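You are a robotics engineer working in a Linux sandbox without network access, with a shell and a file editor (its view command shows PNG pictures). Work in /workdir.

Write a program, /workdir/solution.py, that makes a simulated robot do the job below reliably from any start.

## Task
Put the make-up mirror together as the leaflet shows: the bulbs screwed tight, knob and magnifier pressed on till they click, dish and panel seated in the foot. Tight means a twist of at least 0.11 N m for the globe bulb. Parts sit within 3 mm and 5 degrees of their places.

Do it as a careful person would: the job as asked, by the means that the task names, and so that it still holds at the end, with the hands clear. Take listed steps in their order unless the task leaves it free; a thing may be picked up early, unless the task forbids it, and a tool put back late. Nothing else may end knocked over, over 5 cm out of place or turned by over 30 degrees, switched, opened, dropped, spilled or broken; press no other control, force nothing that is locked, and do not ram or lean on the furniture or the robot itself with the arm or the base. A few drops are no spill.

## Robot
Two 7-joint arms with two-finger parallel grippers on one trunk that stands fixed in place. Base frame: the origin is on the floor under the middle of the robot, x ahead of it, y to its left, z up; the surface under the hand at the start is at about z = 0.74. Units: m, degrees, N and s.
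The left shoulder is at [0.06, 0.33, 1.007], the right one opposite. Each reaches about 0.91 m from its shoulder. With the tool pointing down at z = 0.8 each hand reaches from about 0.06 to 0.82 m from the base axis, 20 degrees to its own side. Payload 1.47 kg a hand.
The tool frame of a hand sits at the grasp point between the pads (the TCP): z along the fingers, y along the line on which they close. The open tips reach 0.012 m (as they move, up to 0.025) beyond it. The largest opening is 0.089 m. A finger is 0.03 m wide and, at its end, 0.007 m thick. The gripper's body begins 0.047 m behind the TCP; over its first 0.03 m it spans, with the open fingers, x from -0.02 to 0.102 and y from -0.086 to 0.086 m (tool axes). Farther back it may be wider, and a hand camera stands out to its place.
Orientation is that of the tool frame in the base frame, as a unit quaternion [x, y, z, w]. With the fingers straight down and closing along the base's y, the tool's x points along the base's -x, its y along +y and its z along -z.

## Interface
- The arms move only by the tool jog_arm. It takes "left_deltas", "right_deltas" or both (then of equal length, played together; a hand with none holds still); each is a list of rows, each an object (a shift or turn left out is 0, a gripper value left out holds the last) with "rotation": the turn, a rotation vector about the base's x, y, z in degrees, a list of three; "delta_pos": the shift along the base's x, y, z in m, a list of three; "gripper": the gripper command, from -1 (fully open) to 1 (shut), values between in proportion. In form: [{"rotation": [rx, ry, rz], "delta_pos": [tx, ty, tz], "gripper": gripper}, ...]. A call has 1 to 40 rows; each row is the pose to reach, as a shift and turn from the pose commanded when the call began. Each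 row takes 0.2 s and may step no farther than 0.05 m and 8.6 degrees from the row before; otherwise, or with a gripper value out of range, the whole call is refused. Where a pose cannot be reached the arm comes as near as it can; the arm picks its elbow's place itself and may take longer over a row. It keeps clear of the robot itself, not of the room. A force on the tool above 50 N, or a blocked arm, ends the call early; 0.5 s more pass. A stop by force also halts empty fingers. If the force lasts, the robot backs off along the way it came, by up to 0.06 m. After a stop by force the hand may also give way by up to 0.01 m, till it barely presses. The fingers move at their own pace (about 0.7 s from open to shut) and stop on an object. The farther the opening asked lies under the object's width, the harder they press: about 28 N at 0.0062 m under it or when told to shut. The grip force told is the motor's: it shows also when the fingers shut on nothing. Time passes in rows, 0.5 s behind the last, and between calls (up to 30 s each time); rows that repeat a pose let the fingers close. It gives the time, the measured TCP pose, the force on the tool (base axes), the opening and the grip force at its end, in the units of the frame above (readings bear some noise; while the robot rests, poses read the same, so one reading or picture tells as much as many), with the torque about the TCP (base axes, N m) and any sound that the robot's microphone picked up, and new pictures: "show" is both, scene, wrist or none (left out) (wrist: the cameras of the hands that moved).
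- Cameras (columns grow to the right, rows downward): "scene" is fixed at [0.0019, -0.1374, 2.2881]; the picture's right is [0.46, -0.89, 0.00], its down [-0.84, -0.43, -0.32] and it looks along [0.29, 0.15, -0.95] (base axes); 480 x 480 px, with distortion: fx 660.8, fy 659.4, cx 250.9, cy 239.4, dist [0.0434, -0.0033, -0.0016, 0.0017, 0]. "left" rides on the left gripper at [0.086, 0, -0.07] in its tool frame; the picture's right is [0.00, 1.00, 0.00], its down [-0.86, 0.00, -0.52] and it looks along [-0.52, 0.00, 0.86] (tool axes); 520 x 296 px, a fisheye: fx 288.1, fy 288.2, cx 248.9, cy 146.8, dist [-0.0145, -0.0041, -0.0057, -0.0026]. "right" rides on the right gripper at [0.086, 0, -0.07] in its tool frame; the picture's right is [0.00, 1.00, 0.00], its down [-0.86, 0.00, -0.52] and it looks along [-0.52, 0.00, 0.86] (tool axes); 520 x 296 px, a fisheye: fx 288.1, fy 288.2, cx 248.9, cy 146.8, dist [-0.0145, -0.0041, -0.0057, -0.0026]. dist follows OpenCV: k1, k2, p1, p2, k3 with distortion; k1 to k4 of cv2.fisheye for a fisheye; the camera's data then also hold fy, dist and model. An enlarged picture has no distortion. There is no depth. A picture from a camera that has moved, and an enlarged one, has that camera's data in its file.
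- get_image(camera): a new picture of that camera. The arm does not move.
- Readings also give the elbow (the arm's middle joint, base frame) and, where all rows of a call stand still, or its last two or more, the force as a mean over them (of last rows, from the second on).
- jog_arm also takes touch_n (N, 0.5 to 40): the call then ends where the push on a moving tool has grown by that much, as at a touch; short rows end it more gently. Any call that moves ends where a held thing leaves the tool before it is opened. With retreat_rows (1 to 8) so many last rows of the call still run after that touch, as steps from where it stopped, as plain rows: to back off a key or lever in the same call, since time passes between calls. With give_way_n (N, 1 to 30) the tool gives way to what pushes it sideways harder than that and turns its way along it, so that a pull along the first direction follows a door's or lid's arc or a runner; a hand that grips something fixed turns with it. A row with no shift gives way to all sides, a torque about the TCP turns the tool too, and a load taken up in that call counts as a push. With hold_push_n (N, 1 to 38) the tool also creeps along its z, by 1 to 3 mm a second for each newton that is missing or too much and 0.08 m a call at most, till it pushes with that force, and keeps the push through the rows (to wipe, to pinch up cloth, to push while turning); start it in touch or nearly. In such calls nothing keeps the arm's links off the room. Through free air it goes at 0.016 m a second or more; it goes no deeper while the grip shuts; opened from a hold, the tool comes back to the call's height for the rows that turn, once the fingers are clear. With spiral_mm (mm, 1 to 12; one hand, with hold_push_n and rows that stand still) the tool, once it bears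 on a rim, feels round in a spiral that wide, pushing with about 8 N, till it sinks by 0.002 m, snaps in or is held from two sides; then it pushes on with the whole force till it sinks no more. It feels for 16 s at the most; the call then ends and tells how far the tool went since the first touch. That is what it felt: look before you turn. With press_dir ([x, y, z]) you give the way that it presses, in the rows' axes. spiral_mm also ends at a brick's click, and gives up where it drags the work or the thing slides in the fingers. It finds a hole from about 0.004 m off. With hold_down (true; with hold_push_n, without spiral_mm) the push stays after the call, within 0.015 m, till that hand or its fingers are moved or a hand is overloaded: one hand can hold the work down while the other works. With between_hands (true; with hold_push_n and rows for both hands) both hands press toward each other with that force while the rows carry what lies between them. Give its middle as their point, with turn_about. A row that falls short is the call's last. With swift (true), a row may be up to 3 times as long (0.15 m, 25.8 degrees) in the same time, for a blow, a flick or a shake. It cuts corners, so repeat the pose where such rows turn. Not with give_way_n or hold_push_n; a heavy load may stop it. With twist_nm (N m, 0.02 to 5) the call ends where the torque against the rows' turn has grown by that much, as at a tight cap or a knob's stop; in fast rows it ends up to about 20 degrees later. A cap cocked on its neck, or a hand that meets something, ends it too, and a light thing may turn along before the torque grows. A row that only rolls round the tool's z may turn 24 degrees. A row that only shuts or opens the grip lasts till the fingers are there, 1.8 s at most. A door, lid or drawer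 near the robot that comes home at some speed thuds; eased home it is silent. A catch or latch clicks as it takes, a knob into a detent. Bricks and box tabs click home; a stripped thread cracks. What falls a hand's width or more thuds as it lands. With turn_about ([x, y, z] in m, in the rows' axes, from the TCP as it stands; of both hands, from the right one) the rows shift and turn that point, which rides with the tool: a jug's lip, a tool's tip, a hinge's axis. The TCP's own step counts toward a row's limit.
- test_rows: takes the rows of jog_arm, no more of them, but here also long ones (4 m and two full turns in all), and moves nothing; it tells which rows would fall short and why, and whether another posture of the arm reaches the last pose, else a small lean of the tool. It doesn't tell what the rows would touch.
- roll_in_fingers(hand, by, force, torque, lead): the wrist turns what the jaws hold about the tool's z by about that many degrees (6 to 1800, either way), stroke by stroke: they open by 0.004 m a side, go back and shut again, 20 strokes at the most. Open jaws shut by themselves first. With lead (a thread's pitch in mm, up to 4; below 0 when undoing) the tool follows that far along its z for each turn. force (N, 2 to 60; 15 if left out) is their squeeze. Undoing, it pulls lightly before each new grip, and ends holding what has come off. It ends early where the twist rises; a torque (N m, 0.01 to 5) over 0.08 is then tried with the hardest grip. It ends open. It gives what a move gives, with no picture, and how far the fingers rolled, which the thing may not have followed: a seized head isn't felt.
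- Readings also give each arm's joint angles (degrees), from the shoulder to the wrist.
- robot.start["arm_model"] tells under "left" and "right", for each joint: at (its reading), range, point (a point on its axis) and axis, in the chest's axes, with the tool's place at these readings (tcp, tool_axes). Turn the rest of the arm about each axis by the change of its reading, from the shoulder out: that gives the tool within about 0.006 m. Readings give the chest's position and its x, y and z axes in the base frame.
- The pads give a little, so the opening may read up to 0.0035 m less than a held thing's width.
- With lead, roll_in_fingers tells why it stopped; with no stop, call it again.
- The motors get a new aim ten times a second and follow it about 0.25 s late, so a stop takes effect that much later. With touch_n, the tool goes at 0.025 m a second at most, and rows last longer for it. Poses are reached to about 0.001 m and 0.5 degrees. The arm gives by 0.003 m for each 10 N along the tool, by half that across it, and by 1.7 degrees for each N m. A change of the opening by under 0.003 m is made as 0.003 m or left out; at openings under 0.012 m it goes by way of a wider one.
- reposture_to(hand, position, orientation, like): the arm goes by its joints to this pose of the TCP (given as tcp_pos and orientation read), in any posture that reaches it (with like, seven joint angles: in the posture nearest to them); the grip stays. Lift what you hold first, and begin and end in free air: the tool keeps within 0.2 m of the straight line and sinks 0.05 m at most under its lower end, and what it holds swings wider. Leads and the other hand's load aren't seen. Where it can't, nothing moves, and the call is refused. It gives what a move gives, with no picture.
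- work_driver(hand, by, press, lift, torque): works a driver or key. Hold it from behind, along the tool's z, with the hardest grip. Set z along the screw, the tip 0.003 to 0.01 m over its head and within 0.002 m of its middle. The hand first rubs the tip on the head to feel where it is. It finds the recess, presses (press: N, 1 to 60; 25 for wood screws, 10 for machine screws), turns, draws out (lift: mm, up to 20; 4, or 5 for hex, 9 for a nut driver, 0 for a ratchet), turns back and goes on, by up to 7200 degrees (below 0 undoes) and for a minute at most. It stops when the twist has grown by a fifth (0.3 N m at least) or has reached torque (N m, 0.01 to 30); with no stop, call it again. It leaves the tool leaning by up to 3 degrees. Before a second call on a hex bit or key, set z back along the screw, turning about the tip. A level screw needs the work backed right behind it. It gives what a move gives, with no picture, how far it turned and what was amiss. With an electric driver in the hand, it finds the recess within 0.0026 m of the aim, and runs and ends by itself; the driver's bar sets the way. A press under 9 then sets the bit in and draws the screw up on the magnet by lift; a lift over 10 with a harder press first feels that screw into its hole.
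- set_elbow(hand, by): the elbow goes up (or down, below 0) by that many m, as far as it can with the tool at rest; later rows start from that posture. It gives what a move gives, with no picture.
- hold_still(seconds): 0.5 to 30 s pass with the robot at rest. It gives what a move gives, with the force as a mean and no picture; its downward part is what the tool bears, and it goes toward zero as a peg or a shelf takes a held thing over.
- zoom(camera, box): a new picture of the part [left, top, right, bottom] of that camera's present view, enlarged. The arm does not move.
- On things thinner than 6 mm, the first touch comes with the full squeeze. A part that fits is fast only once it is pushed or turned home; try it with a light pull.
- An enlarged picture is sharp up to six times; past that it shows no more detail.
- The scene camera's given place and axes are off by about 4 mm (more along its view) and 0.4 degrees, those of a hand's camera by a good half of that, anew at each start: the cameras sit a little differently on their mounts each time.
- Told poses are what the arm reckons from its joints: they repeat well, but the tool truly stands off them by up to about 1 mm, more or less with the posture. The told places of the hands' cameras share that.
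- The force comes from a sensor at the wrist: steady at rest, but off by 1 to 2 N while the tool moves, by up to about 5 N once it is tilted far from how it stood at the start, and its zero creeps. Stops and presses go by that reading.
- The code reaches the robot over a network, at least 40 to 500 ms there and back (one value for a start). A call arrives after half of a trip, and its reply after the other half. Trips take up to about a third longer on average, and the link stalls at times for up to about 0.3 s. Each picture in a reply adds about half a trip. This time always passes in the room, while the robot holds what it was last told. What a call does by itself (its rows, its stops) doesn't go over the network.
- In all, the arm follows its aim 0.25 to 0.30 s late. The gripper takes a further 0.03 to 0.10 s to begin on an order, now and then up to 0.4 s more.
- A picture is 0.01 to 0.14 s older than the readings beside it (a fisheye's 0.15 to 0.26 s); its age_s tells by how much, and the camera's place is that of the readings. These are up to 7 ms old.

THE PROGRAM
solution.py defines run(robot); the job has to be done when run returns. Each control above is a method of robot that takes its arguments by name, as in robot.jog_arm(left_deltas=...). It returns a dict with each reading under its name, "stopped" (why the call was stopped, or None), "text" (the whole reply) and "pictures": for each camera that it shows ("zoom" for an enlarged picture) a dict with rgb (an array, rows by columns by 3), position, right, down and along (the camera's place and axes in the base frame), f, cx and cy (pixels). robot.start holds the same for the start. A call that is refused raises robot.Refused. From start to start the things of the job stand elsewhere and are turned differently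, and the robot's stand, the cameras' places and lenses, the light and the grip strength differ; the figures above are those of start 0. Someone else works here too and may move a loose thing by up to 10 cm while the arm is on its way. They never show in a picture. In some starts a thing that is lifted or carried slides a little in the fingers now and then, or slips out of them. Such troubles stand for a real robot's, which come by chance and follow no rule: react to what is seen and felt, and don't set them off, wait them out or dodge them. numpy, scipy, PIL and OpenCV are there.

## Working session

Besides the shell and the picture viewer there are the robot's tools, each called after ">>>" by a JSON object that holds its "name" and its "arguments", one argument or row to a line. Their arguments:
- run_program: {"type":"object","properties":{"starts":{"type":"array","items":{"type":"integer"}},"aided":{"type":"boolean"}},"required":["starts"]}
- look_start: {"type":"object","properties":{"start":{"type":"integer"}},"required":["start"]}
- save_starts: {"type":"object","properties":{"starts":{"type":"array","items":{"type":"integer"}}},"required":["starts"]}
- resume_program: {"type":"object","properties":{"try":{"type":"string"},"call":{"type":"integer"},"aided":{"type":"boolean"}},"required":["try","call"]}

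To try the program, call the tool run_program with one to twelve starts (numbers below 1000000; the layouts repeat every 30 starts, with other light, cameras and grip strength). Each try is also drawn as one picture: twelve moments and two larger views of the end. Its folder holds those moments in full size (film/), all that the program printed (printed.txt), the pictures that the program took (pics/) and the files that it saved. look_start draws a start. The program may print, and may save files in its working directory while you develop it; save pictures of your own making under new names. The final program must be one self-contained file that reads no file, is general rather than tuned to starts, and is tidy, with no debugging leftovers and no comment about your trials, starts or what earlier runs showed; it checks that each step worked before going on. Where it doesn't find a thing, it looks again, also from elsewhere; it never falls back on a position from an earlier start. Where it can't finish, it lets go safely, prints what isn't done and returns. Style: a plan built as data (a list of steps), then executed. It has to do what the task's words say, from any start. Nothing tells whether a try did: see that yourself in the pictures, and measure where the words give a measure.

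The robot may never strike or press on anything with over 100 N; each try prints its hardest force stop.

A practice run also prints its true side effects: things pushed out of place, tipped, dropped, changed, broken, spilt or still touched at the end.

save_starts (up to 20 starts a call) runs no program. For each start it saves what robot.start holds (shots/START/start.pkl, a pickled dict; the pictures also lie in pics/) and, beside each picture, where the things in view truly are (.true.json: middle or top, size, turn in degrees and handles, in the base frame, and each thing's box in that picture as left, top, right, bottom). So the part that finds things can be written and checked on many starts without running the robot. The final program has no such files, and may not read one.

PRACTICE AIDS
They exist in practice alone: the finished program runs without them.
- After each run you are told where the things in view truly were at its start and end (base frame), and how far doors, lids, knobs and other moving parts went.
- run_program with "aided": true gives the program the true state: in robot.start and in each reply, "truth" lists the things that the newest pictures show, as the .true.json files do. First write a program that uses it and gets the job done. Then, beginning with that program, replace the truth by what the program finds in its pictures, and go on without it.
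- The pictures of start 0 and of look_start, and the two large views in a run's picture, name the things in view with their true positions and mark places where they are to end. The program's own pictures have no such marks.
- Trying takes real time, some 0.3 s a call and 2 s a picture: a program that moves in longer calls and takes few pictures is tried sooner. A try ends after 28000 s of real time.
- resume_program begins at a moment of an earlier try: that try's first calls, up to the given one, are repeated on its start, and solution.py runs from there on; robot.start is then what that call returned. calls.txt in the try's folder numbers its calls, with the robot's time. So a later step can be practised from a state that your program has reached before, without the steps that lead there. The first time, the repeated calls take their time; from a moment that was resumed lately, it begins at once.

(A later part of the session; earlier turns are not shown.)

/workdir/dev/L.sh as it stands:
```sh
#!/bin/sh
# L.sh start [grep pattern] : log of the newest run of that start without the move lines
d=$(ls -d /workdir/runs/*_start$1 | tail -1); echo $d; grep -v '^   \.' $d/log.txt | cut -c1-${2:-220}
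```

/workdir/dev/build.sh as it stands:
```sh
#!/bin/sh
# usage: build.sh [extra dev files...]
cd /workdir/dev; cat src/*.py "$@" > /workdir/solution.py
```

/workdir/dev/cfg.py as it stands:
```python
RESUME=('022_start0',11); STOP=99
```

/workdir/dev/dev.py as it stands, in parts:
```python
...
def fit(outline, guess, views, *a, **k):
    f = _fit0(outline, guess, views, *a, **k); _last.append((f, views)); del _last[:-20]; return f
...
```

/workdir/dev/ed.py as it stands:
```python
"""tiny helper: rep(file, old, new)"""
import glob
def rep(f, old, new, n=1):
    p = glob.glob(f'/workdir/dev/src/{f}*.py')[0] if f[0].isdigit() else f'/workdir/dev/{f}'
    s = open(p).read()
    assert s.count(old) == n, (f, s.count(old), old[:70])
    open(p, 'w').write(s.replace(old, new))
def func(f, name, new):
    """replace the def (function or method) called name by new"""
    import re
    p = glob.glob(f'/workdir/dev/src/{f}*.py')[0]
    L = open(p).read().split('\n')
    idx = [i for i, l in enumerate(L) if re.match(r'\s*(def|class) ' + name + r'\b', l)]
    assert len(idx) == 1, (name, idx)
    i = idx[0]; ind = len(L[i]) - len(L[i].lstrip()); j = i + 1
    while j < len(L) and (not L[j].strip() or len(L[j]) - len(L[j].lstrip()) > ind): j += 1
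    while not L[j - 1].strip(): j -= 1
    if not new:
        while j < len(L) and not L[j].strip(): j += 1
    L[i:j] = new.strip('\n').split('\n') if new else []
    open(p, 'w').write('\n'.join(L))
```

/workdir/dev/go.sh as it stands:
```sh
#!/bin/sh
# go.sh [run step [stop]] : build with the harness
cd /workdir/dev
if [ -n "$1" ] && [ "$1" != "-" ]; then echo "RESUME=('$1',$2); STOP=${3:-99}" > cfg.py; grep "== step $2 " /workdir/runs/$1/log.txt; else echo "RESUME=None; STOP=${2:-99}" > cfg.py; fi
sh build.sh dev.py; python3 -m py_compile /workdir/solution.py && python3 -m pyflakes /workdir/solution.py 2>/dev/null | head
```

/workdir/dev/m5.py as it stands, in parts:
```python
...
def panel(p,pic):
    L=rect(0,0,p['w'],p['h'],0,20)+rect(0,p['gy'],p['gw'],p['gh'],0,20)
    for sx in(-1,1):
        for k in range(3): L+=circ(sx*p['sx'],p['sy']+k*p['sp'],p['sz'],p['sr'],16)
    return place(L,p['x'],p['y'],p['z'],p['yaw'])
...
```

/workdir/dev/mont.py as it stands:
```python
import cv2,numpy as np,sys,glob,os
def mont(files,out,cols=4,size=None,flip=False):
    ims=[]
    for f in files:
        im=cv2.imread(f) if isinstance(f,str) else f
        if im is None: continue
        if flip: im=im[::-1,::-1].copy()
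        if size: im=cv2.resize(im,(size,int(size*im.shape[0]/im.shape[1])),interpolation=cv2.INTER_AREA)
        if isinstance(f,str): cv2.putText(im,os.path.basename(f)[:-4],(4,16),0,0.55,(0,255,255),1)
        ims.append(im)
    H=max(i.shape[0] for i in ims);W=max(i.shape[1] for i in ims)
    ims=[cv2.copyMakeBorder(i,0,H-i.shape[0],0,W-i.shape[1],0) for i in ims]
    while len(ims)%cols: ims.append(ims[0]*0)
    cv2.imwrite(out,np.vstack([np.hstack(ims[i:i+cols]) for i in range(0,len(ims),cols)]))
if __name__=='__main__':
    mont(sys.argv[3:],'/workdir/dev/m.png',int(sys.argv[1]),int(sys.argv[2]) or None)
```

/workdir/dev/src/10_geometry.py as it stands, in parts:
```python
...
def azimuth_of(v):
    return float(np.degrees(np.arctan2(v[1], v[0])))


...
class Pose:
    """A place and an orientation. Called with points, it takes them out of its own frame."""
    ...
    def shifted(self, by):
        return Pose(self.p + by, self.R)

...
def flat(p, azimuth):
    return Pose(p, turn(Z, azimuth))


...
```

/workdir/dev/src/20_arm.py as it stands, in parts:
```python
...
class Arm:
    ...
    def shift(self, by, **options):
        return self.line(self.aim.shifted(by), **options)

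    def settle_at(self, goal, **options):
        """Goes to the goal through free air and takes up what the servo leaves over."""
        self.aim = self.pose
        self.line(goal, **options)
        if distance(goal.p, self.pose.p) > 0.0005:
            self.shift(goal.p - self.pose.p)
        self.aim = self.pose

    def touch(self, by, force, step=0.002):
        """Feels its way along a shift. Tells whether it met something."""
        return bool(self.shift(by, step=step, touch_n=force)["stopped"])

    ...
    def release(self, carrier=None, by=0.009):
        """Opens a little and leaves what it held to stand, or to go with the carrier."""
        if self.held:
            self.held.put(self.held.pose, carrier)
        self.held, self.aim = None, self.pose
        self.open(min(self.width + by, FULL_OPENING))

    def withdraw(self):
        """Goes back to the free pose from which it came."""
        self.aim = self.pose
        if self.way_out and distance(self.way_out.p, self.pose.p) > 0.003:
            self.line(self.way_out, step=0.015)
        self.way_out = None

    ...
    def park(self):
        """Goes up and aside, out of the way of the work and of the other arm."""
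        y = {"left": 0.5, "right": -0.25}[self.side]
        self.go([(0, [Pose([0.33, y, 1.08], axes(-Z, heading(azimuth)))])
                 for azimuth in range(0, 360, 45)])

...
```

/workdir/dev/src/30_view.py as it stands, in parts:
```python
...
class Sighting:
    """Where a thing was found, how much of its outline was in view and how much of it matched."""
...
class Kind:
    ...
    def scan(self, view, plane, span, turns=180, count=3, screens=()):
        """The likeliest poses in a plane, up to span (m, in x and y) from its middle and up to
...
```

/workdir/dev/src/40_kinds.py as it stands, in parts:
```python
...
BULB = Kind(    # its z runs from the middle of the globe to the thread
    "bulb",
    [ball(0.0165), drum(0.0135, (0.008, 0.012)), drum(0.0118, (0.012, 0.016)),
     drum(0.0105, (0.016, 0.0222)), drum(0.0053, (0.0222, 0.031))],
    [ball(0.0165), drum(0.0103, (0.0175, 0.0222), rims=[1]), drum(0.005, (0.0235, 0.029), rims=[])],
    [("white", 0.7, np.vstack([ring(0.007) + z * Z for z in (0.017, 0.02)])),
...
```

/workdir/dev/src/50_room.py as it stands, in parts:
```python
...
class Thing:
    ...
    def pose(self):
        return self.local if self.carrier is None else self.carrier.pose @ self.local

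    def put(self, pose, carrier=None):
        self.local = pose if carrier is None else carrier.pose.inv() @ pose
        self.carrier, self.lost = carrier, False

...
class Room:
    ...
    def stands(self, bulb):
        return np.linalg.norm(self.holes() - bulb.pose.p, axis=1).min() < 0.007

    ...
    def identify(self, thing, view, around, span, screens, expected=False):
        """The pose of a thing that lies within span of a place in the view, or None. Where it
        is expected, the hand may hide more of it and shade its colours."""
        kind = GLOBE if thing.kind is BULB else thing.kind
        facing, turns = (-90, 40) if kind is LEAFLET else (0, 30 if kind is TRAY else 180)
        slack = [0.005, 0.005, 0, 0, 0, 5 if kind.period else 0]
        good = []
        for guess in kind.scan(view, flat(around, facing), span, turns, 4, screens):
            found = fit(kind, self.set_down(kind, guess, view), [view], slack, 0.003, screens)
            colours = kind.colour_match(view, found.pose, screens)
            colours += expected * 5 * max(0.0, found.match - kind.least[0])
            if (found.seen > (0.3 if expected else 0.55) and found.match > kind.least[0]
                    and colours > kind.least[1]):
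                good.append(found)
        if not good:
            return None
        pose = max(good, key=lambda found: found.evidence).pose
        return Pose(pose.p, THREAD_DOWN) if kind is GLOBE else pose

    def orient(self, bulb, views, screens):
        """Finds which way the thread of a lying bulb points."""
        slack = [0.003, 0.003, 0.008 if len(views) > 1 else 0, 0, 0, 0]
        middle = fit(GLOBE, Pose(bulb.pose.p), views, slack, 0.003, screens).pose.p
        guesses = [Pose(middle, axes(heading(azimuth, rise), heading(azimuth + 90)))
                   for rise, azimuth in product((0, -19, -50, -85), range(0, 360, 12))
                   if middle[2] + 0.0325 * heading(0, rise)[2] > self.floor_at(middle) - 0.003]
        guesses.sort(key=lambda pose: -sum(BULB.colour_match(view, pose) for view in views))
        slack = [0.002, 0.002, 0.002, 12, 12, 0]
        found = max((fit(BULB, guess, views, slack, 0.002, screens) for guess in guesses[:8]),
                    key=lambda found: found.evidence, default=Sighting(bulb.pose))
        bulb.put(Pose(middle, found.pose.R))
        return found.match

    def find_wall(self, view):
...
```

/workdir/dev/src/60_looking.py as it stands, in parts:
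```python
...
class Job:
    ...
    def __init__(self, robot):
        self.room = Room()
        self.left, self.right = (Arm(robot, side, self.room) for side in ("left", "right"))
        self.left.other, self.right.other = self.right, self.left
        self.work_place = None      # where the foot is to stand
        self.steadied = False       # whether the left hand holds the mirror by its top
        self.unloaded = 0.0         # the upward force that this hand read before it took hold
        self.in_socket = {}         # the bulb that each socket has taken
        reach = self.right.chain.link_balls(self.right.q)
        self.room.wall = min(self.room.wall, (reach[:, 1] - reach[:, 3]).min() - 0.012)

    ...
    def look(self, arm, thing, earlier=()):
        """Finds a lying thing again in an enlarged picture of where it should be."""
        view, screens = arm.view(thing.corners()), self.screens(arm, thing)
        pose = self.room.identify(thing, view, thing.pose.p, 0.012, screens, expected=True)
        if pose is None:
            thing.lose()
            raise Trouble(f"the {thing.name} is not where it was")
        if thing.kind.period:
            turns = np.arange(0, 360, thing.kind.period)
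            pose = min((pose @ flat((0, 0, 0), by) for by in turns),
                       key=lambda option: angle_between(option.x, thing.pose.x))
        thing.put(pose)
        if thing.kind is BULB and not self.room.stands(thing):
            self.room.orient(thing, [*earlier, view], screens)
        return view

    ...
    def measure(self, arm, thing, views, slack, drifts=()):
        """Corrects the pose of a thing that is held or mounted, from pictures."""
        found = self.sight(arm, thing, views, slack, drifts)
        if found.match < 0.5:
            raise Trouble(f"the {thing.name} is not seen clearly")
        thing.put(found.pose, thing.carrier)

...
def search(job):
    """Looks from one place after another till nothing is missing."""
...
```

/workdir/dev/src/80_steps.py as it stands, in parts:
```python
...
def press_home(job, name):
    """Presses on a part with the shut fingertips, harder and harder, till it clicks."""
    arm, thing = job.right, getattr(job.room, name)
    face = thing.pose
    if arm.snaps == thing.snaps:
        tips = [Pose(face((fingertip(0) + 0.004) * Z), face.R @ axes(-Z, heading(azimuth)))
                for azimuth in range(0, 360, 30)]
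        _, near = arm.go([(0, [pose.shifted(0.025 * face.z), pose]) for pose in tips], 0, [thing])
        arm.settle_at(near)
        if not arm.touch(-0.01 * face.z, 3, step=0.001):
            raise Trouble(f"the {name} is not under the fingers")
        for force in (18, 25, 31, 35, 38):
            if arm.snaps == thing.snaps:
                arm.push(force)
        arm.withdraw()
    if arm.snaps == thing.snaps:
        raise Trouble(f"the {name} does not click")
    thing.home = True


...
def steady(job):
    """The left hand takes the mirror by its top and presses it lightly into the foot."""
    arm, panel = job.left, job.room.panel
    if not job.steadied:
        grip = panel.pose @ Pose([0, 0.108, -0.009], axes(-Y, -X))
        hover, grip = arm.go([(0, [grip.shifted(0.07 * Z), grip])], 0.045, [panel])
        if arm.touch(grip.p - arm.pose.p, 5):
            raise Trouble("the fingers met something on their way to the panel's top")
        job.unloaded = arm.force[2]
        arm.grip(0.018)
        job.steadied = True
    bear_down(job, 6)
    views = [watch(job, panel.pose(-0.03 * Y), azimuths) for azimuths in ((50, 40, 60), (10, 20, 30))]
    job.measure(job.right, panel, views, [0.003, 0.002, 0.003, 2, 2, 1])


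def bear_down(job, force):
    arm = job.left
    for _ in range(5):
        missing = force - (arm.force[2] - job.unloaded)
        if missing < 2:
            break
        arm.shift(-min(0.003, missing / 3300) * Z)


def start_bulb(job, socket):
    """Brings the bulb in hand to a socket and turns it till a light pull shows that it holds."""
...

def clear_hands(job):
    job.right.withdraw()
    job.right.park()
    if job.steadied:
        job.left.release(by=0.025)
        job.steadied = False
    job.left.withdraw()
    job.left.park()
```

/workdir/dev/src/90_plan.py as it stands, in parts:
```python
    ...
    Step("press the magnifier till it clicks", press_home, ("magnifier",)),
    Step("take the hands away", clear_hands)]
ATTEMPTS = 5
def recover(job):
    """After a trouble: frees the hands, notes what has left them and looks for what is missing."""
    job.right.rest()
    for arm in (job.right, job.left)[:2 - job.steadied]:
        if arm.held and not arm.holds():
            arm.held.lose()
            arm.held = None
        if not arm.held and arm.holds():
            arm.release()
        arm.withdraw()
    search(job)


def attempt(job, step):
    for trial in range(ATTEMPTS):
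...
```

```bash
cd /workdir/dev; ./L.sh 0 190; grep -n "== step 13" -A60 /workdir/runs/023_start0/log.txt | grep '   \.' | cut -c1-170
```

```text
/workdir/runs/023_start0
== step 11 screw in bulb 5 at call 455 0s real 0
  rate aim_camera 96 options cost 1.5 0.3s [0.05 0.07 -1.00] [0.00 -1.00 -0.07]
  look  #460 bulb [0.5465 -0.1369 0.7565] d [0.9 -0.6 -0.0] rot [-1.00 0.05 0.04] m [0.64 0.17 0.64 0.68 0.69 0.67] seen [1.00]
  rate take 126 options cost 6.5 0.1s [-0.45 0.02 -0.89] [0.89 -0.04 -0.45]
  look  #465 bulb [0.5465 -0.1368 0.7564] d [-0.0 0.1 -0.1] rot [-1.00 0.07 0.02] m [0.64 0.63 0.64 0.64 0.75 0.74] seen [1.00]
  measure  #471 bulb [0.5607 -0.1373 0.8199] d [-0.6 0.1 -0.1] rot [-1.00 0.08 0.03] m [0.85 0.85 0.35 0.28 0.88 0.84] seen [0.85]
  rate stand_up 72 options cost 2.5 0.9s [-0.91 0.01 -0.42] [-0.42 -0.02 0.91]
  measure  #474 bulb [0.3098 -0.1057 0.8219] d [0.1 0.2 0.4] rot [0.00 -0.00 -1.00] m [0.74 0.74 0.76 0.76 0.78 0.75] seen [0.85]
  rate take 120 options cost 1.3 0.4s [0.00 0.00 -1.00] [-0.97 -0.26 0.00]
  look  #484 bulb [0.3111 -0.1060 0.7795] d [0.6 -0.2 -0.0] rot [-0.00 -0.00 -1.00] m [0.77] seen [1.00]
  measure  #491 bulb [0.3123 -0.1052 0.8432] d [-1.3 0.2 0.0] rot [0.00 -0.01 -1.00] m [0.76 0.76 0.77 0.33 0.80 0.79] seen [0.81]
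  measure  #495 panel [0.5310 0.1300 0.8961] d [0.7 -1.1 0.0] rot [0.0 -0.0 -0.0] m [0.78 0.77] seen [0.11]
  measure  #496 bulb [0.4764 0.2186 0.8164] d [0.4 -0.0 0.6] rot [1.00 -0.02 0.01] m [0.79 0.78 0.81 0.19 0.76 0.80] seen [0.81]
== step 12 screw in bulb 6 at call 600 1075s real 378
  rate aim_camera 96 options cost 1.1 0.1s [0.10 -0.90 -0.43] [-0.20 -0.44 0.88]
  look  #604 bulb [0.4392 -0.3150 0.7565] d [0.5 -1.2 -0.0] rot [-0.96 -0.28 0.04] m [0.68 0.68 0.68 0.70 0.86 0.87] seen [1.00]
  rate take 126 options cost 4.4 0.2s [-0.71 -0.21 -0.68] [-0.65 -0.19 0.74]
  look  #610 bulb [0.4392 -0.3148 0.7567] d [-0.0 0.2 0.2] rot [-0.69 -0.53 -0.50] m [0.68 0.64 0.62 0.71 0.60 0.70] seen [1.00]
!! screw in bulb 6: the bulb lies otherwise than it did
  rate aim_camera 96 options cost 0.7 0.1s [-0.39 -0.07 -0.92] [0.03 -1.00 0.07]
  look  #615 bulb [0.4395 -0.3146 0.7565] d [0.3 0.3 -0.2] rot [-0.94 -0.34 0.05] m [0.67 0.13 0.67 0.75 0.76 0.72] seen [1.00]
  rate take 126 options cost 4.1 0.2s [-0.70 -0.25 -0.67] [-0.63 -0.23 0.74]
  look FAIL #619 bulb [0.4395 -0.3146 0.7565] d [0.0 0.0 0.0] rot [-0.94 -0.34 0.05] m [0.21] seen [1.00]
!! screw in bulb 6: the bulb is not where it was
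  look  #625 bulb [0.4387 -0.3148 0.7565] d [1.6 0.5 -0.0] rot [-0.95 -0.31 0.04] m [0.69 0.16 0.69 0.75 0.82 0.74] seen [1.00]
  stock 1s wall -0.500 bulb [0.439 -0.315 0.756] -162
  rate aim_camera 96 options cost 1.0 0.1s [0.09 -0.90 -0.43] [-0.19 -0.44 0.88]
  look  #628 bulb [0.4393 -0.3147 0.7565] d [0.6 0.0 -0.0] rot [-0.96 -0.28 0.04] m [0.69 0.69 0.70 0.75 0.87 0.85] seen [1.00]
  rate take 126 options cost 4.3 0.2s [-0.70 -0.21 -0.68] [-0.65 -0.19 0.73]
  look FAIL #633 bulb [0.4393 -0.3147 0.7565] d [0.0 0.0 0.0] rot [-0.96 -0.28 0.04] m [0.22 0.20] seen [1.00]
!! screw in bulb 6: the bulb is not where it was
  look  #639 bulb [0.4384 -0.3147 0.7565] d [1.5 0.2 -0.0] rot [-0.95 -0.32 0.04] m [0.70 0.19 0.70 0.71 0.82 0.82] seen [1.00]
  stock 2s wall -0.500 bulb [0.438 -0.315 0.756] -162
  rate aim_camera 96 options cost 1.0 0.1s [0.09 -0.90 -0.43] [-0.19 -0.44 0.88]
  look  #642 bulb [0.4392 -0.3149 0.7565] d [0.7 -0.1 -0.0] rot [-0.96 -0.29 0.04] m [0.67 0.67 0.69 0.71 0.83 0.73] seen [1.00]
  rate take 126 options cost 4.3 0.2s [-0.71 -0.21 -0.68] [-0.65 -0.19 0.74]
  look FAIL #647 bulb [0.4392 -0.3149 0.7565] d [0.0 0.0 0.0] rot [-0.96 -0.29 0.04] m [0.26 0.22] seen [1.00]
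!! screw in bulb 6: the bulb is not where it was
  look  #653 bulb [0.4386 -0.3148 0.7565] d [1.6 0.4 -0.0] rot [-0.95 -0.32 0.03] m [0.70 0.19 0.70 0.77 0.82 0.82] seen [1.00]
  stock 1s wall -0.500 bulb [0.439 -0.315 0.756] -161
  rate aim_camera 96 options cost 1.0 0.1s [0.10 -0.90 -0.43] [-0.20 -0.44 0.88]
  look  #656 bulb [0.4393 -0.3149 0.7565] d [0.6 -0.1 -0.0] rot [-0.96 -0.29 0.04] m [0.68 0.68 0.71 0.72 0.80 0.85] seen [1.00]
  rate take 126 options cost 4.3 0.2s [-0.71 -0.21 -0.68] [-0.65 -0.19 0.74]
  look  #661 bulb [0.4393 -0.3146 0.7569] d [0.0 0.4 0.4] rot [-0.96 -0.29 0.03] m [0.22 0.68 0.69 0.69 0.66 0.71] seen [1.00]
  measure  #668 bulb [0.4661 -0.3068 0.8130] d [-3.1 0.3 1.5] rot [-0.95 -0.31 -0.00] m [0.88 0.79 0.82 0.86 0.88 0.66] seen [0.81]
  rate stand_up 72 options cost 2.2 0.1s [-0.59 0.32 -0.74] [0.63 -0.38 -0.67]
  measure  #671 bulb [0.4350 -0.1074 0.8227] d [0.0 -0.2 -0.3] rot [0.00 0.02 -1.00] m [0.83 0.81 0.60 0.39 0.78 0.72] seen [0.84]
  rate take 120 options cost 0.8 0.4s [0.00 0.00 -1.00] [1.00 0.00 0.00]
  look  #684 bulb [0.4362 -0.1074 0.7795] d [1.7 -0.1 -0.0] rot [-0.00 -0.00 -1.00] m [0.88] seen [1.00]
  measure  #691 bulb [0.4344 -0.1079 0.8439] d [-0.3 0.2 0.6] rot [-0.00 -0.01 -1.00] m [0.70 0.70 0.37 0.36 0.69 0.73] seen [0.85]
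  measure  #695 panel [0.5309 0.1298 0.8964] d [-0.1 -0.2 0.2] rot [-0.0 0.0 0.0] m [0.83 0.85] seen [0.11]
  measure  #696 bulb [0.4751 0.0435 0.8164] d [-1.0 0.1 1.0] rot [1.00 -0.01 0.00] m [0.80 0.80 0.80 0.17 0.79 0.81] seen [0.84]
== step 13 put the magnifier on its peg at call 831 1412s real 953
  rate take 1080 options cost 8.9 0.3s [0.00 0.00 -1.00] [0.71 -0.71 0.00]
  look  #837 magnifier [0.4477 -0.1890 0.7580] d [0.3 -0.6 0.0] rot [0.00 -0.00 1.00] m [0.66] seen [1.00]
  measure  #844 magnifier [0.4473 -0.1885 0.8225] d [0.1 0.2 -0.7] rot [0.00 -0.00 1.00] m [0.67 0.62 0.45 0.34 0.48 0.60] seen [0.93]
  rate put_on_peg 72 options cost 7.1 0.2s [1.00 -0.01 0.00] [-0.00 0.00 1.00]
  measure  #848 panel [0.5309 0.1307 0.8956] d [0.0 0.9 -0.8] rot [-0.0 -0.0 0.0] m [0.75 0.75] seen [0.26]
  measure  #849 magnifier [0.4710 0.1047 0.8270] d [0.2 0.2 -0.3] rot [-1.00 0.02 0.00] m [0.66 0.66 0.51 0.31 0.66 0.52] seen [0.94]
== step 14 press the magnifier till it clicks at call 861 1462s real 1040
== step 15 take the hands away at call 871 1479s real 1067
!! The mirror is put together.
== end 878 calls 1491s real 1087
376-   .832 1415s r rep [0.3996 -0.1859 0.8407] w0.0396 F [0.1 0.1 0.2] Tz-0.01 [32 4 2 136 -25 59 77] 
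377-   .833 1417s r rep [0.4402 -0.1813 0.8347] w0.0396 F [-0.2 0.0 0.7] Tz-0.02 [25 1 -4 140 0 39 66] 
378-   .834 1418s r jog [0.4403 -0.1813 0.8347] w0.0656 F [0.1 0.0 0.6] Tz-0.02 j7 66 
379-   .836 1424s r jog [0.4405 -0.1814 0.8003] w0.0656 F [0.1 0.0 0.7] Tz-0.02 j7 66 {'touch_n': 5}
381-   .838 1425s r jog [0.4410 -0.1813 0.8007] w0.0656 F [0.2 0.0 0.8] Tz-0.02 j7 66 
382-   .839 1426s r jog [0.4406 -0.1823 0.7995] w0.0656 F [0.1 0.1 0.8] Tz-0.02 j7 66 
383-   .840 1429s r jog [0.4405 -0.1819 0.7708] w0.0656 F [0.0 -0.1 0.8] Tz-0.02 j7 66 {'touch_n': 5}
384-   .841 1431s r jog [0.4403 -0.1820 0.7708] w0.0512 F [0.1 -0.1 0.8] Tz-0.02 j7 66 
385-   .842 1432s r jog [0.4400 -0.1819 0.7902] w0.0512 F [0.3 0.1 0.5] Tz-0.02 j7 66 
386-   .843 1433s r jog [0.4402 -0.1811 0.8346] w0.0512 F [0.1 -0.1 0.1] Tz-0.02 j7 67 
389-   .845 1436s r rep [0.3467 -0.1447 0.8878] w0.0512 F [0.6 -0.2 0.0] Tz-0.01 [40 -1 18 139 -43 75 110] 
390-   .846 1438s r rep [0.4590 0.1057 0.8164] w0.0512 F [0.7 -0.4 0.3] Tz0.03 [69 44 1 114 -108 84 160] 
393-   .850 1441s l jog [0.5403 0.1304 1.0034] w0.0180 F [-1.3 0.6 3.1] Tz-0.05 j7 112 
394-   .851 1442s l jog [0.5407 0.1304 1.0034] w0.0180 F [-2.2 1.0 7.5] Tz-0.03 j7 112 
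395-   .852 1443s l jog [0.5407 0.1304 1.0034] w0.0180 F [-2.7 2.5 12.7] Tz-0.02 j7 112 
396-   .853 1444s l jog [0.5410 0.1305 1.0033] w0.0180 F [-3.0 2.7 15.9] Tz-0.03 j7 112 
397-   .854 1445s l jog [0.5415 0.1305 1.0033] w0.0180 F [-3.4 2.9 19.2] Tz-0.01 j7 112 
398-   .855 1446s r jog [0.4934 0.1049 0.8149] w0.0512 F [0.4 -0.5 0.2] Tz0.02 j7 159 
399-   .856 1447s r jog [0.4934 0.1067 0.8156] w0.0512 F [0.5 -0.5 0.4] Tz0.03 j7 159 
400-   .857 1449s r jog [0.4962 0.1066 0.8158] w0.0512 F [0.1 -0.6 0.4] Tz0.02 j7 159 {'touch_n': 4} STOP
401-   .858 1457s r jog [0.5039 0.1045 0.8150] w0.0512 F [-0.2 0.0 1.1] Tz0.01 j7 160 {'hold_push_n': 9, 'spiral_mm': 4} the right tool went since the first touch: [0.007
402-   .859 1459s r jog [0.5076 0.1063 0.8147] w0.0512 F [-15.1 -5.9 6.1] Tz0.07 j7 160 {'hold_push_n': 15}
403-   .860 1461s r jog [0.5068 0.1056 0.8147] w0.0592 F [0.8 -0.8 0.5] Tz0.02 j7 160 
404-   .861 1462s r jog [0.4683 0.1039 0.8169] w0.0592 F [0.5 -0.6 0.5] Tz0.03 j7 159 
406-   .862 1464s r jog [0.4686 0.1039 0.8165] w0.0000 F [0.4 -0.5 0.7] Tz0.03 j7 159 
407-   .863 1465s r rep [0.4651 0.1067 0.8251] w0.0000 F [0.4 -0.2 0.8] Tz0.02 [69 44 0 114 -110 83 114] 
408-   .865 1467s r jog [0.4900 0.1053 0.8251] w0.0000 F [0.8 0.0 0.9] Tz0.02 j7 114 
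409-   .866 1468s r jog [0.4912 0.1062 0.8253] w0.0000 F [0.6 -0.7 0.6] Tz0.02 j7 114 
410-   .867 1470s r jog [0.4947 0.1059 0.8248] w0.0000 F [0.1 -0.3 0.5] Tz0.02 j7 114 {'touch_n': 3} STOP
411-   .868 1473s r jog [0.5008 0.1087 0.8246] w0.0000 F [-17.9 -5.8 5.0] Tz0.02 j7 114 {'hold_push_n': 18}
412-   .869 1475s r jog [0.5064 0.1104 0.8249] w0.0000 F [-24.9 -6.7 8.2] Tz0.01 j7 114 {'hold_push_n': 25}
413-   .870 1477s r jog [0.5115 0.1117 0.8252] w0.0000 F [-30.6 -9.6 10.3] Tz0.10 j7 114 {'hold_push_n': 31} heard: snap
414-   .871 1479s r jog [0.4843 0.1001 0.8250] w0.0000 F [0.8 -0.8 -0.1] Tz0.02 j7 114 
416-   .872 1480s r rep [0.3848 0.1003 0.9243] w0.0000 F [0.8 -0.2 0.6] Tz0.02 [78 24 1 127 -100 85 106] 
417-   .873 1483s r rep [0.3300 -0.2493 1.0803] w0.0000 F [0.3 -0.1 0.9] Tz-0.02 [-6 -40 15 132 10 88 95] 
418-   .875 1486s l jog [0.5481 0.1355 1.0057] w0.0428 F [-0.4 0.3 0.4] Tz-0.01 j7 113 
419-   .876 1488s l jog [0.5335 0.1270 1.0719] w0.0428 F [-0.5 -0.1 0.4] Tz-0.01 j7 111 
420-   .877 1490s l rep [0.3287 0.5007 1.0796] w0.0428 F [-0.6 -0.1 0.5] Tz0.01 [-32 -31 -0 127 0 84 102] 
```

View /workdir/runs/023_start0/film.png

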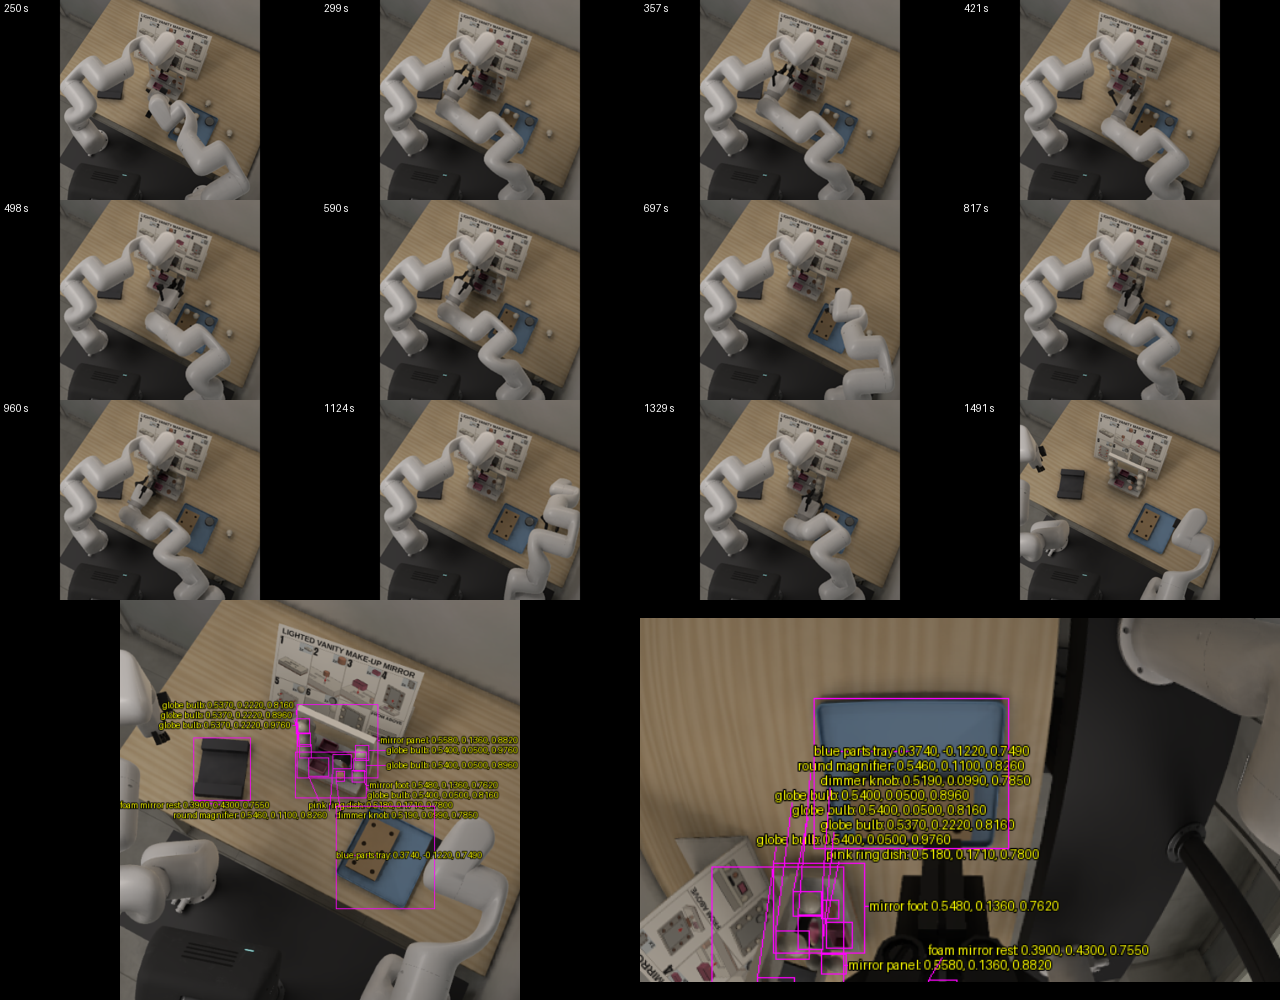

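```bash
cd /workdir/dev; R=/workdir/runs/023_start0; python3 mont.py 4 390 $R/v0604_look_bulb0.jpg $R/v0610_look_bulb1.jpg $R/v0619_lookFAIL_bulb0.jpg $R/v0668_measure_bulb0.jpg $R/v0671_measure_bulb0.jpg $R/v0837_look_magnifier0.jpg $R/v0848_measure_panel0.jpg $R/v0849_measure_magnifier0.jpg; awk '/== step 12/,/== step 13/' $R/log.txt | grep '   \.' | awk '{n=substr($1,2)+0} n>=661 && n<=722' | cut -c1-150
```

```text
   .662 1162s r jog [0.4587 -0.3095 0.8034] w0.0472 F [-0.2 0.1 0.5] Tz-0.01 j7 167 
   .663 1162s r jog [0.4581 -0.3084 0.8034] w0.0472 F [0.0 0.1 0.4] Tz-0.01 j7 167 
   .664 1166s r jog [0.4461 -0.3124 0.7758] w0.0472 F [-0.1 0.1 0.7] Tz-0.02 j7 167 {'touch_n': 5}
   .665 1167s r jog [0.4461 -0.3123 0.7758] w0.0332 F [0.0 0.0 0.7] Tz-0.01 j7 167 
   .666 1169s r jog [0.4456 -0.3127 0.7960] w0.0332 F [-0.2 0.0 0.5] Tz-0.01 j7 167 
   .667 1170s r jog [0.4719 -0.3055 0.8353] w0.0332 F [-0.8 0.1 -0.4] Tz-0.01 j7 166 
   .669 1175s r rep [0.4544 -0.1180 0.8286] w0.0332 F [-0.1 -0.2 0.7] Tz-0.02 [13 30 2 103 27 81 33] 
   .672 1177s r jog [0.4535 -0.1179 0.8000] w0.0332 F [0.0 0.0 1.0] Tz-0.03 j7 32 
   .673 1178s r jog [0.4534 -0.1179 0.7999] w0.0332 F [-0.2 -0.1 0.9] Tz-0.03 j7 32 
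   .674 1180s r jog [0.4534 -0.1176 0.7933] w0.0332 F [-0.1 0.0 0.9] Tz-0.02 j7 32 {'touch_n': 2.5} STOP
   .675 1198s r jog [0.4532 -0.1166 0.7859] w0.0332 F [1.9 -0.6 6.7] Tz-0.03 j7 32 {'hold_push_n': 9, 'spiral_mm': 4} the right tool went since the fi
   .676 1199s r jog [0.4531 -0.1167 0.7858] w0.0396 F [-0.2 0.0 0.9] Tz-0.03 j7 32 
   .677 1201s r jog [0.4637 -0.1241 0.7993] w0.0396 F [-0.5 0.3 1.6] Tz-0.04 j7 31 
   .678 1202s r jog [0.4535 -0.1179 0.8284] w0.0396 F [-0.2 0.0 1.0] Tz-0.03 j7 33 
   .679 1204s r rep [0.4428 -0.1229 0.8838] w0.0396 F [-0.3 0.0 0.7] Tz-0.02 [20 12 3 116 12 70 34] 
   .680 1205s r rep [0.4345 -0.1074 0.8592] w0.0396 F [-0.1 -0.4 0.6] Tz-0.02 [25 2 6 133 -0 44 31] 
   .681 1206s r jog [0.4346 -0.1076 0.8591] w0.0464 F [0.1 0.0 0.8] Tz-0.01 j7 31 
   .683 1212s r jog [0.4349 -0.1073 0.8247] w0.0464 F [-0.1 0.0 0.9] Tz-0.02 j7 31 {'touch_n': 5}
   .685 1213s r jog [0.4357 -0.1068 0.8248] w0.0464 F [-0.1 0.1 1.0] Tz-0.02 j7 31 
   .686 1214s r jog [0.4363 -0.1077 0.8249] w0.0464 F [-0.1 0.1 0.9] Tz-0.02 j7 31 
   .687 1217s r jog [0.4361 -0.1073 0.7938] w0.0464 F [0.0 -0.2 1.1] Tz-0.02 j7 31 {'touch_n': 5}
   .688 1219s r jog [0.4361 -0.1073 0.7940] w0.0328 F [0.0 0.0 1.3] Tz-0.02 j7 31 
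   .689 1220s r jog [0.4360 -0.1074 0.8146] w0.0328 F [0.0 0.1 0.7] Tz-0.02 j7 31 
   .690 1221s r jog [0.4347 -0.1077 0.8590] w0.0328 F [0.0 0.1 0.5] Tz-0.01 j7 31 
   .692 1223s r rep [0.4080 -0.1339 0.8589] w0.0328 F [0.1 -0.1 0.4] Tz-0.01 [36 6 5 130 -26 62 39] 
   .693 1226s r rep [0.4591 0.0448 0.8162] w0.0328 F [0.5 -0.4 0.8] Tz0.03 [67 39 0 125 -111 84 75] 
   .697 1228s r jog [0.4771 0.0463 0.8167] w0.0328 F [0.5 -0.7 0.4] Tz0.02 j7 75 
   .698 1232s r jog [0.4840 0.0457 0.8165] w0.0328 F [0.4 -0.9 0.7] Tz0.01 j7 75 {'touch_n': 2.5} STOP
   .699 1232s r jog [0.4841 0.0457 0.8164] w0.0328 F [-1.6 -2.3 1.6] Tz0.02 j7 75 
   .700 1236s r jog [0.4851 0.0448 0.8168] w0.0328 F [-2.6 -0.1 -3.9] Tz0.02 j7 164 
   .701 1238s r jog [0.4843 0.0452 0.8166] w0.0328 F [4.2 1.8 -4.3] Tz0.01 j7 164 
   .702 1239s r jog [0.4846 0.0451 0.8163] w0.0328 F [0.8 -0.1 -2.3] Tz0.05 j7 164 
   .703 1240s r jog [0.4849 0.0453 0.8171] w0.0404 F [0.5 -0.4 1.0] Tz0.03 j7 164 
   .704 1241s r jog [0.4854 0.0438 0.8170] w0.0404 F [0.6 -0.4 0.8] Tz0.03 j7 164 
   .705 1242s r jog [0.4849 0.0450 0.8159] w0.0404 F [0.5 -0.4 0.9] Tz0.03 j7 164 
   .706 1243s r jog [0.4847 0.0444 0.8156] w0.0404 F [0.1 -0.4 0.9] Tz0.03 j7 114 
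   .707 1244s r jog [0.4839 0.0449 0.8162] w0.0324 F [0.5 0.3 0.9] Tz0.02 j7 115 
   .708 1246s r jog [0.4844 0.0450 0.8165] w0.0324 F [-0.1 1.5 0.9] Tz0.02 j7 159 {'twist_nm': 0.15}
   .709 1247s r jog [0.4849 0.0441 0.8175] w0.0400 F [0.6 -0.5 0.9] Tz0.03 j7 158 
   .710 1248s r jog [0.4847 0.0444 0.8172] w0.0400 F [0.5 -0.3 -0.2] Tz0.02 j7 158 
   .711 1249s r jog [0.4846 0.0445 0.8172] w0.0396 F [0.3 -0.4 0.9] Tz0.03 j7 114 
   .712 1250s r jog [0.4844 0.0444 0.8162] w0.0328 F [0.3 1.1 1.0] Tz0.01 j7 114 
   .713 1252s r jog [0.4847 0.0452 0.8163] w0.0328 F [0.3 1.9 0.8] Tz-0.00 j7 158 {'twist_nm': 0.15}
   .714 1253s r jog [0.4852 0.0441 0.8175] w0.0400 F [0.6 -0.5 0.8] Tz0.03 j7 158 
   .715 1254s r jog [0.4850 0.0443 0.8170] w0.0400 F [0.1 -0.6 0.6] Tz0.03 j7 158 
   .716 1256s r jog [0.4848 0.0441 0.8169] w0.0400 F [0.6 -0.5 1.1] Tz0.04 j7 114 
   .717 1257s r jog [0.4847 0.0441 0.8161] w0.0324 F [0.6 0.6 0.7] Tz0.01 j7 114 
   .718 1258s r jog [0.4852 0.0447 0.8161] w0.0324 F [0.6 2.4 0.9] Tz0.03 j7 159 {'twist_nm': 0.15}
   .719 1260s r jog [0.4858 0.0440 0.8172] w0.0400 F [0.6 -0.5 0.8] Tz0.03 j7 159 
   .720 1260s r jog [0.4852 0.0448 0.8173] w0.0400 F [0.5 -0.5 0.7] Tz0.03 j7 158 
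   .721 1262s r jog [0.4857 0.0441 0.8174] w0.0400 F [1.0 -0.5 0.5] Tz0.03 j7 114 
   .722 1263s r jog [0.4852 0.0445 0.8164] w0.0324 F [0.6 1.3 0.7] Tz0.01 j7 114 
```

View /workdir/dev/m.png

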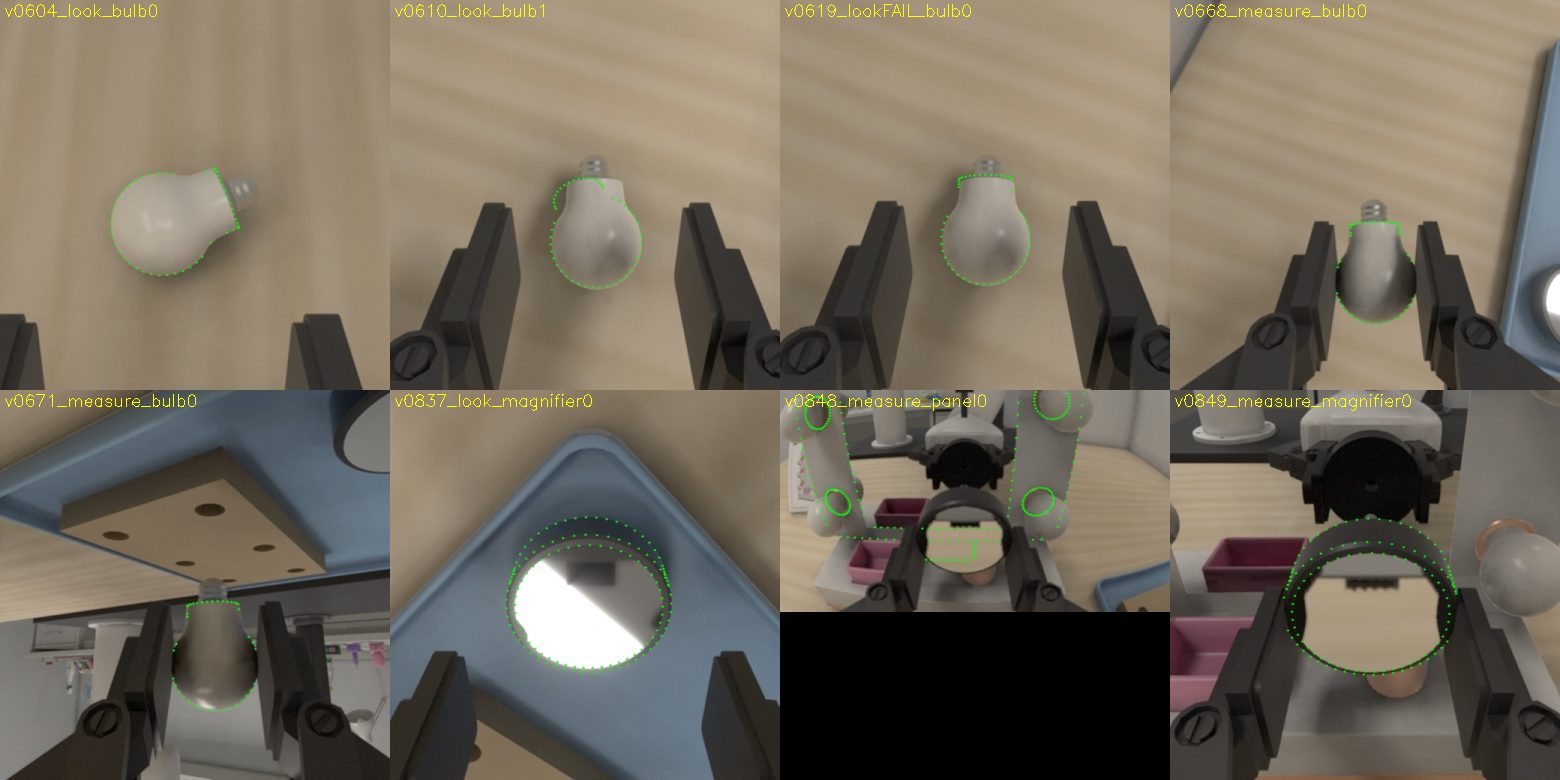

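```bash
cd /workdir/dev; python3 - <<'EOF'
from ed import *
rep('50','''        good = []
        for guess in kind.scan(view, flat(around, facing), span, turns, 4, screens):
''','''        guesses, good = kind.scan(view, flat(around, facing), span, turns, 4, screens), []
        if expected:
            guesses.append(flat(thing.pose.p, azimuth_of(thing.pose.x)))
        for guess in guesses:
''')
rep('50','''        found = max((fit(BULB, guess, views, slack, 0.002, screens) for guess in guesses[:8]),
                    key=lambda found: found.evidence, default=Sighting(bulb.pose))
        bulb.put(Pose(middle, found.pose.R))
        return found.match
''','''        found = max((fit(BULB, guess, views, slack, 0.002, screens)
                     for guess in (*guesses[:8], Pose(middle, before))),
                    key=lambda found: found.evidence)
        bulb.put(Pose(middle, found.pose.R))
''')
rep('50','def orient(self, bulb, views, screens):','def orient(self, bulb, before, views, screens):')
rep('50','"""Finds which way the thread of a lying bulb points."""','"""Finds which way the thread of a lying bulb points; before is how it was last seen."""')
rep('60','''        thing.put(pose)
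        if thing.kind is BULB and not self.room.stands(thing):
            self.room.orient(thing, [*earlier, view], screens)''','''        before = thing.pose.R
        thing.put(pose)
        if thing.kind is BULB and not self.room.stands(thing):
            self.room.orient(thing, before, [*earlier, view], screens)''')
rep('60','self.unloaded = 0.0         # the upward force that','self.unloaded = None        # the force that')
func('80','bear_down','''
def bear_down(job, force):
    """The left hand presses the mirror straight down with that force."""
    arm = job.left
    for _ in range(10):
        missing = job.unloaded + force * Z - arm.force
        if np.linalg.norm(missing) < 2.5:
            break
        arm.shift(-np.clip(missing / 2500, -0.004, 0.004))
''')
rep('80','job.unloaded = arm.force[2]','job.unloaded = arm.force')
rep('80','''    job.measure(job.right, panel, views, [0.003, 0.002, 0.003, 2, 2, 1])
''','''    job.measure(job.right, panel, views, [0.003, 0.002, 0.003, 2, 2, 1],
                [panel.pose.shifted(-by * panel.pose.z) for by in (0.007, 0.014, 0.021)])
''')
rep('80','''        arm.settle_at(near)
        if not arm.touch(-0.01 * face.z, 3, step=0.001):''','''        if job.steadied:
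            bear_down(job, 35)
        arm.settle_at(near)
        if not arm.touch(-0.014 * face.z, 3, step=0.001):''')
func('80','clear_hands','''
def clear_hands(job):
    job.right.withdraw()
    job.right.park()
    if job.steadied:
        bear_down(job, 3)
        job.left.release(by=0.025)
        job.left.way_out, job.steadied = job.left.pose.shifted(0.07 * Z), False
    job.left.withdraw()
    job.left.park()
''')
rep('90','''        arm.withdraw()
    search(job)
''','''        arm.withdraw()
    search(job)
    if job.steadied and not job.right.held:
        steady(job)
''')
EOF
./go.sh
```

```text
(no output)
```

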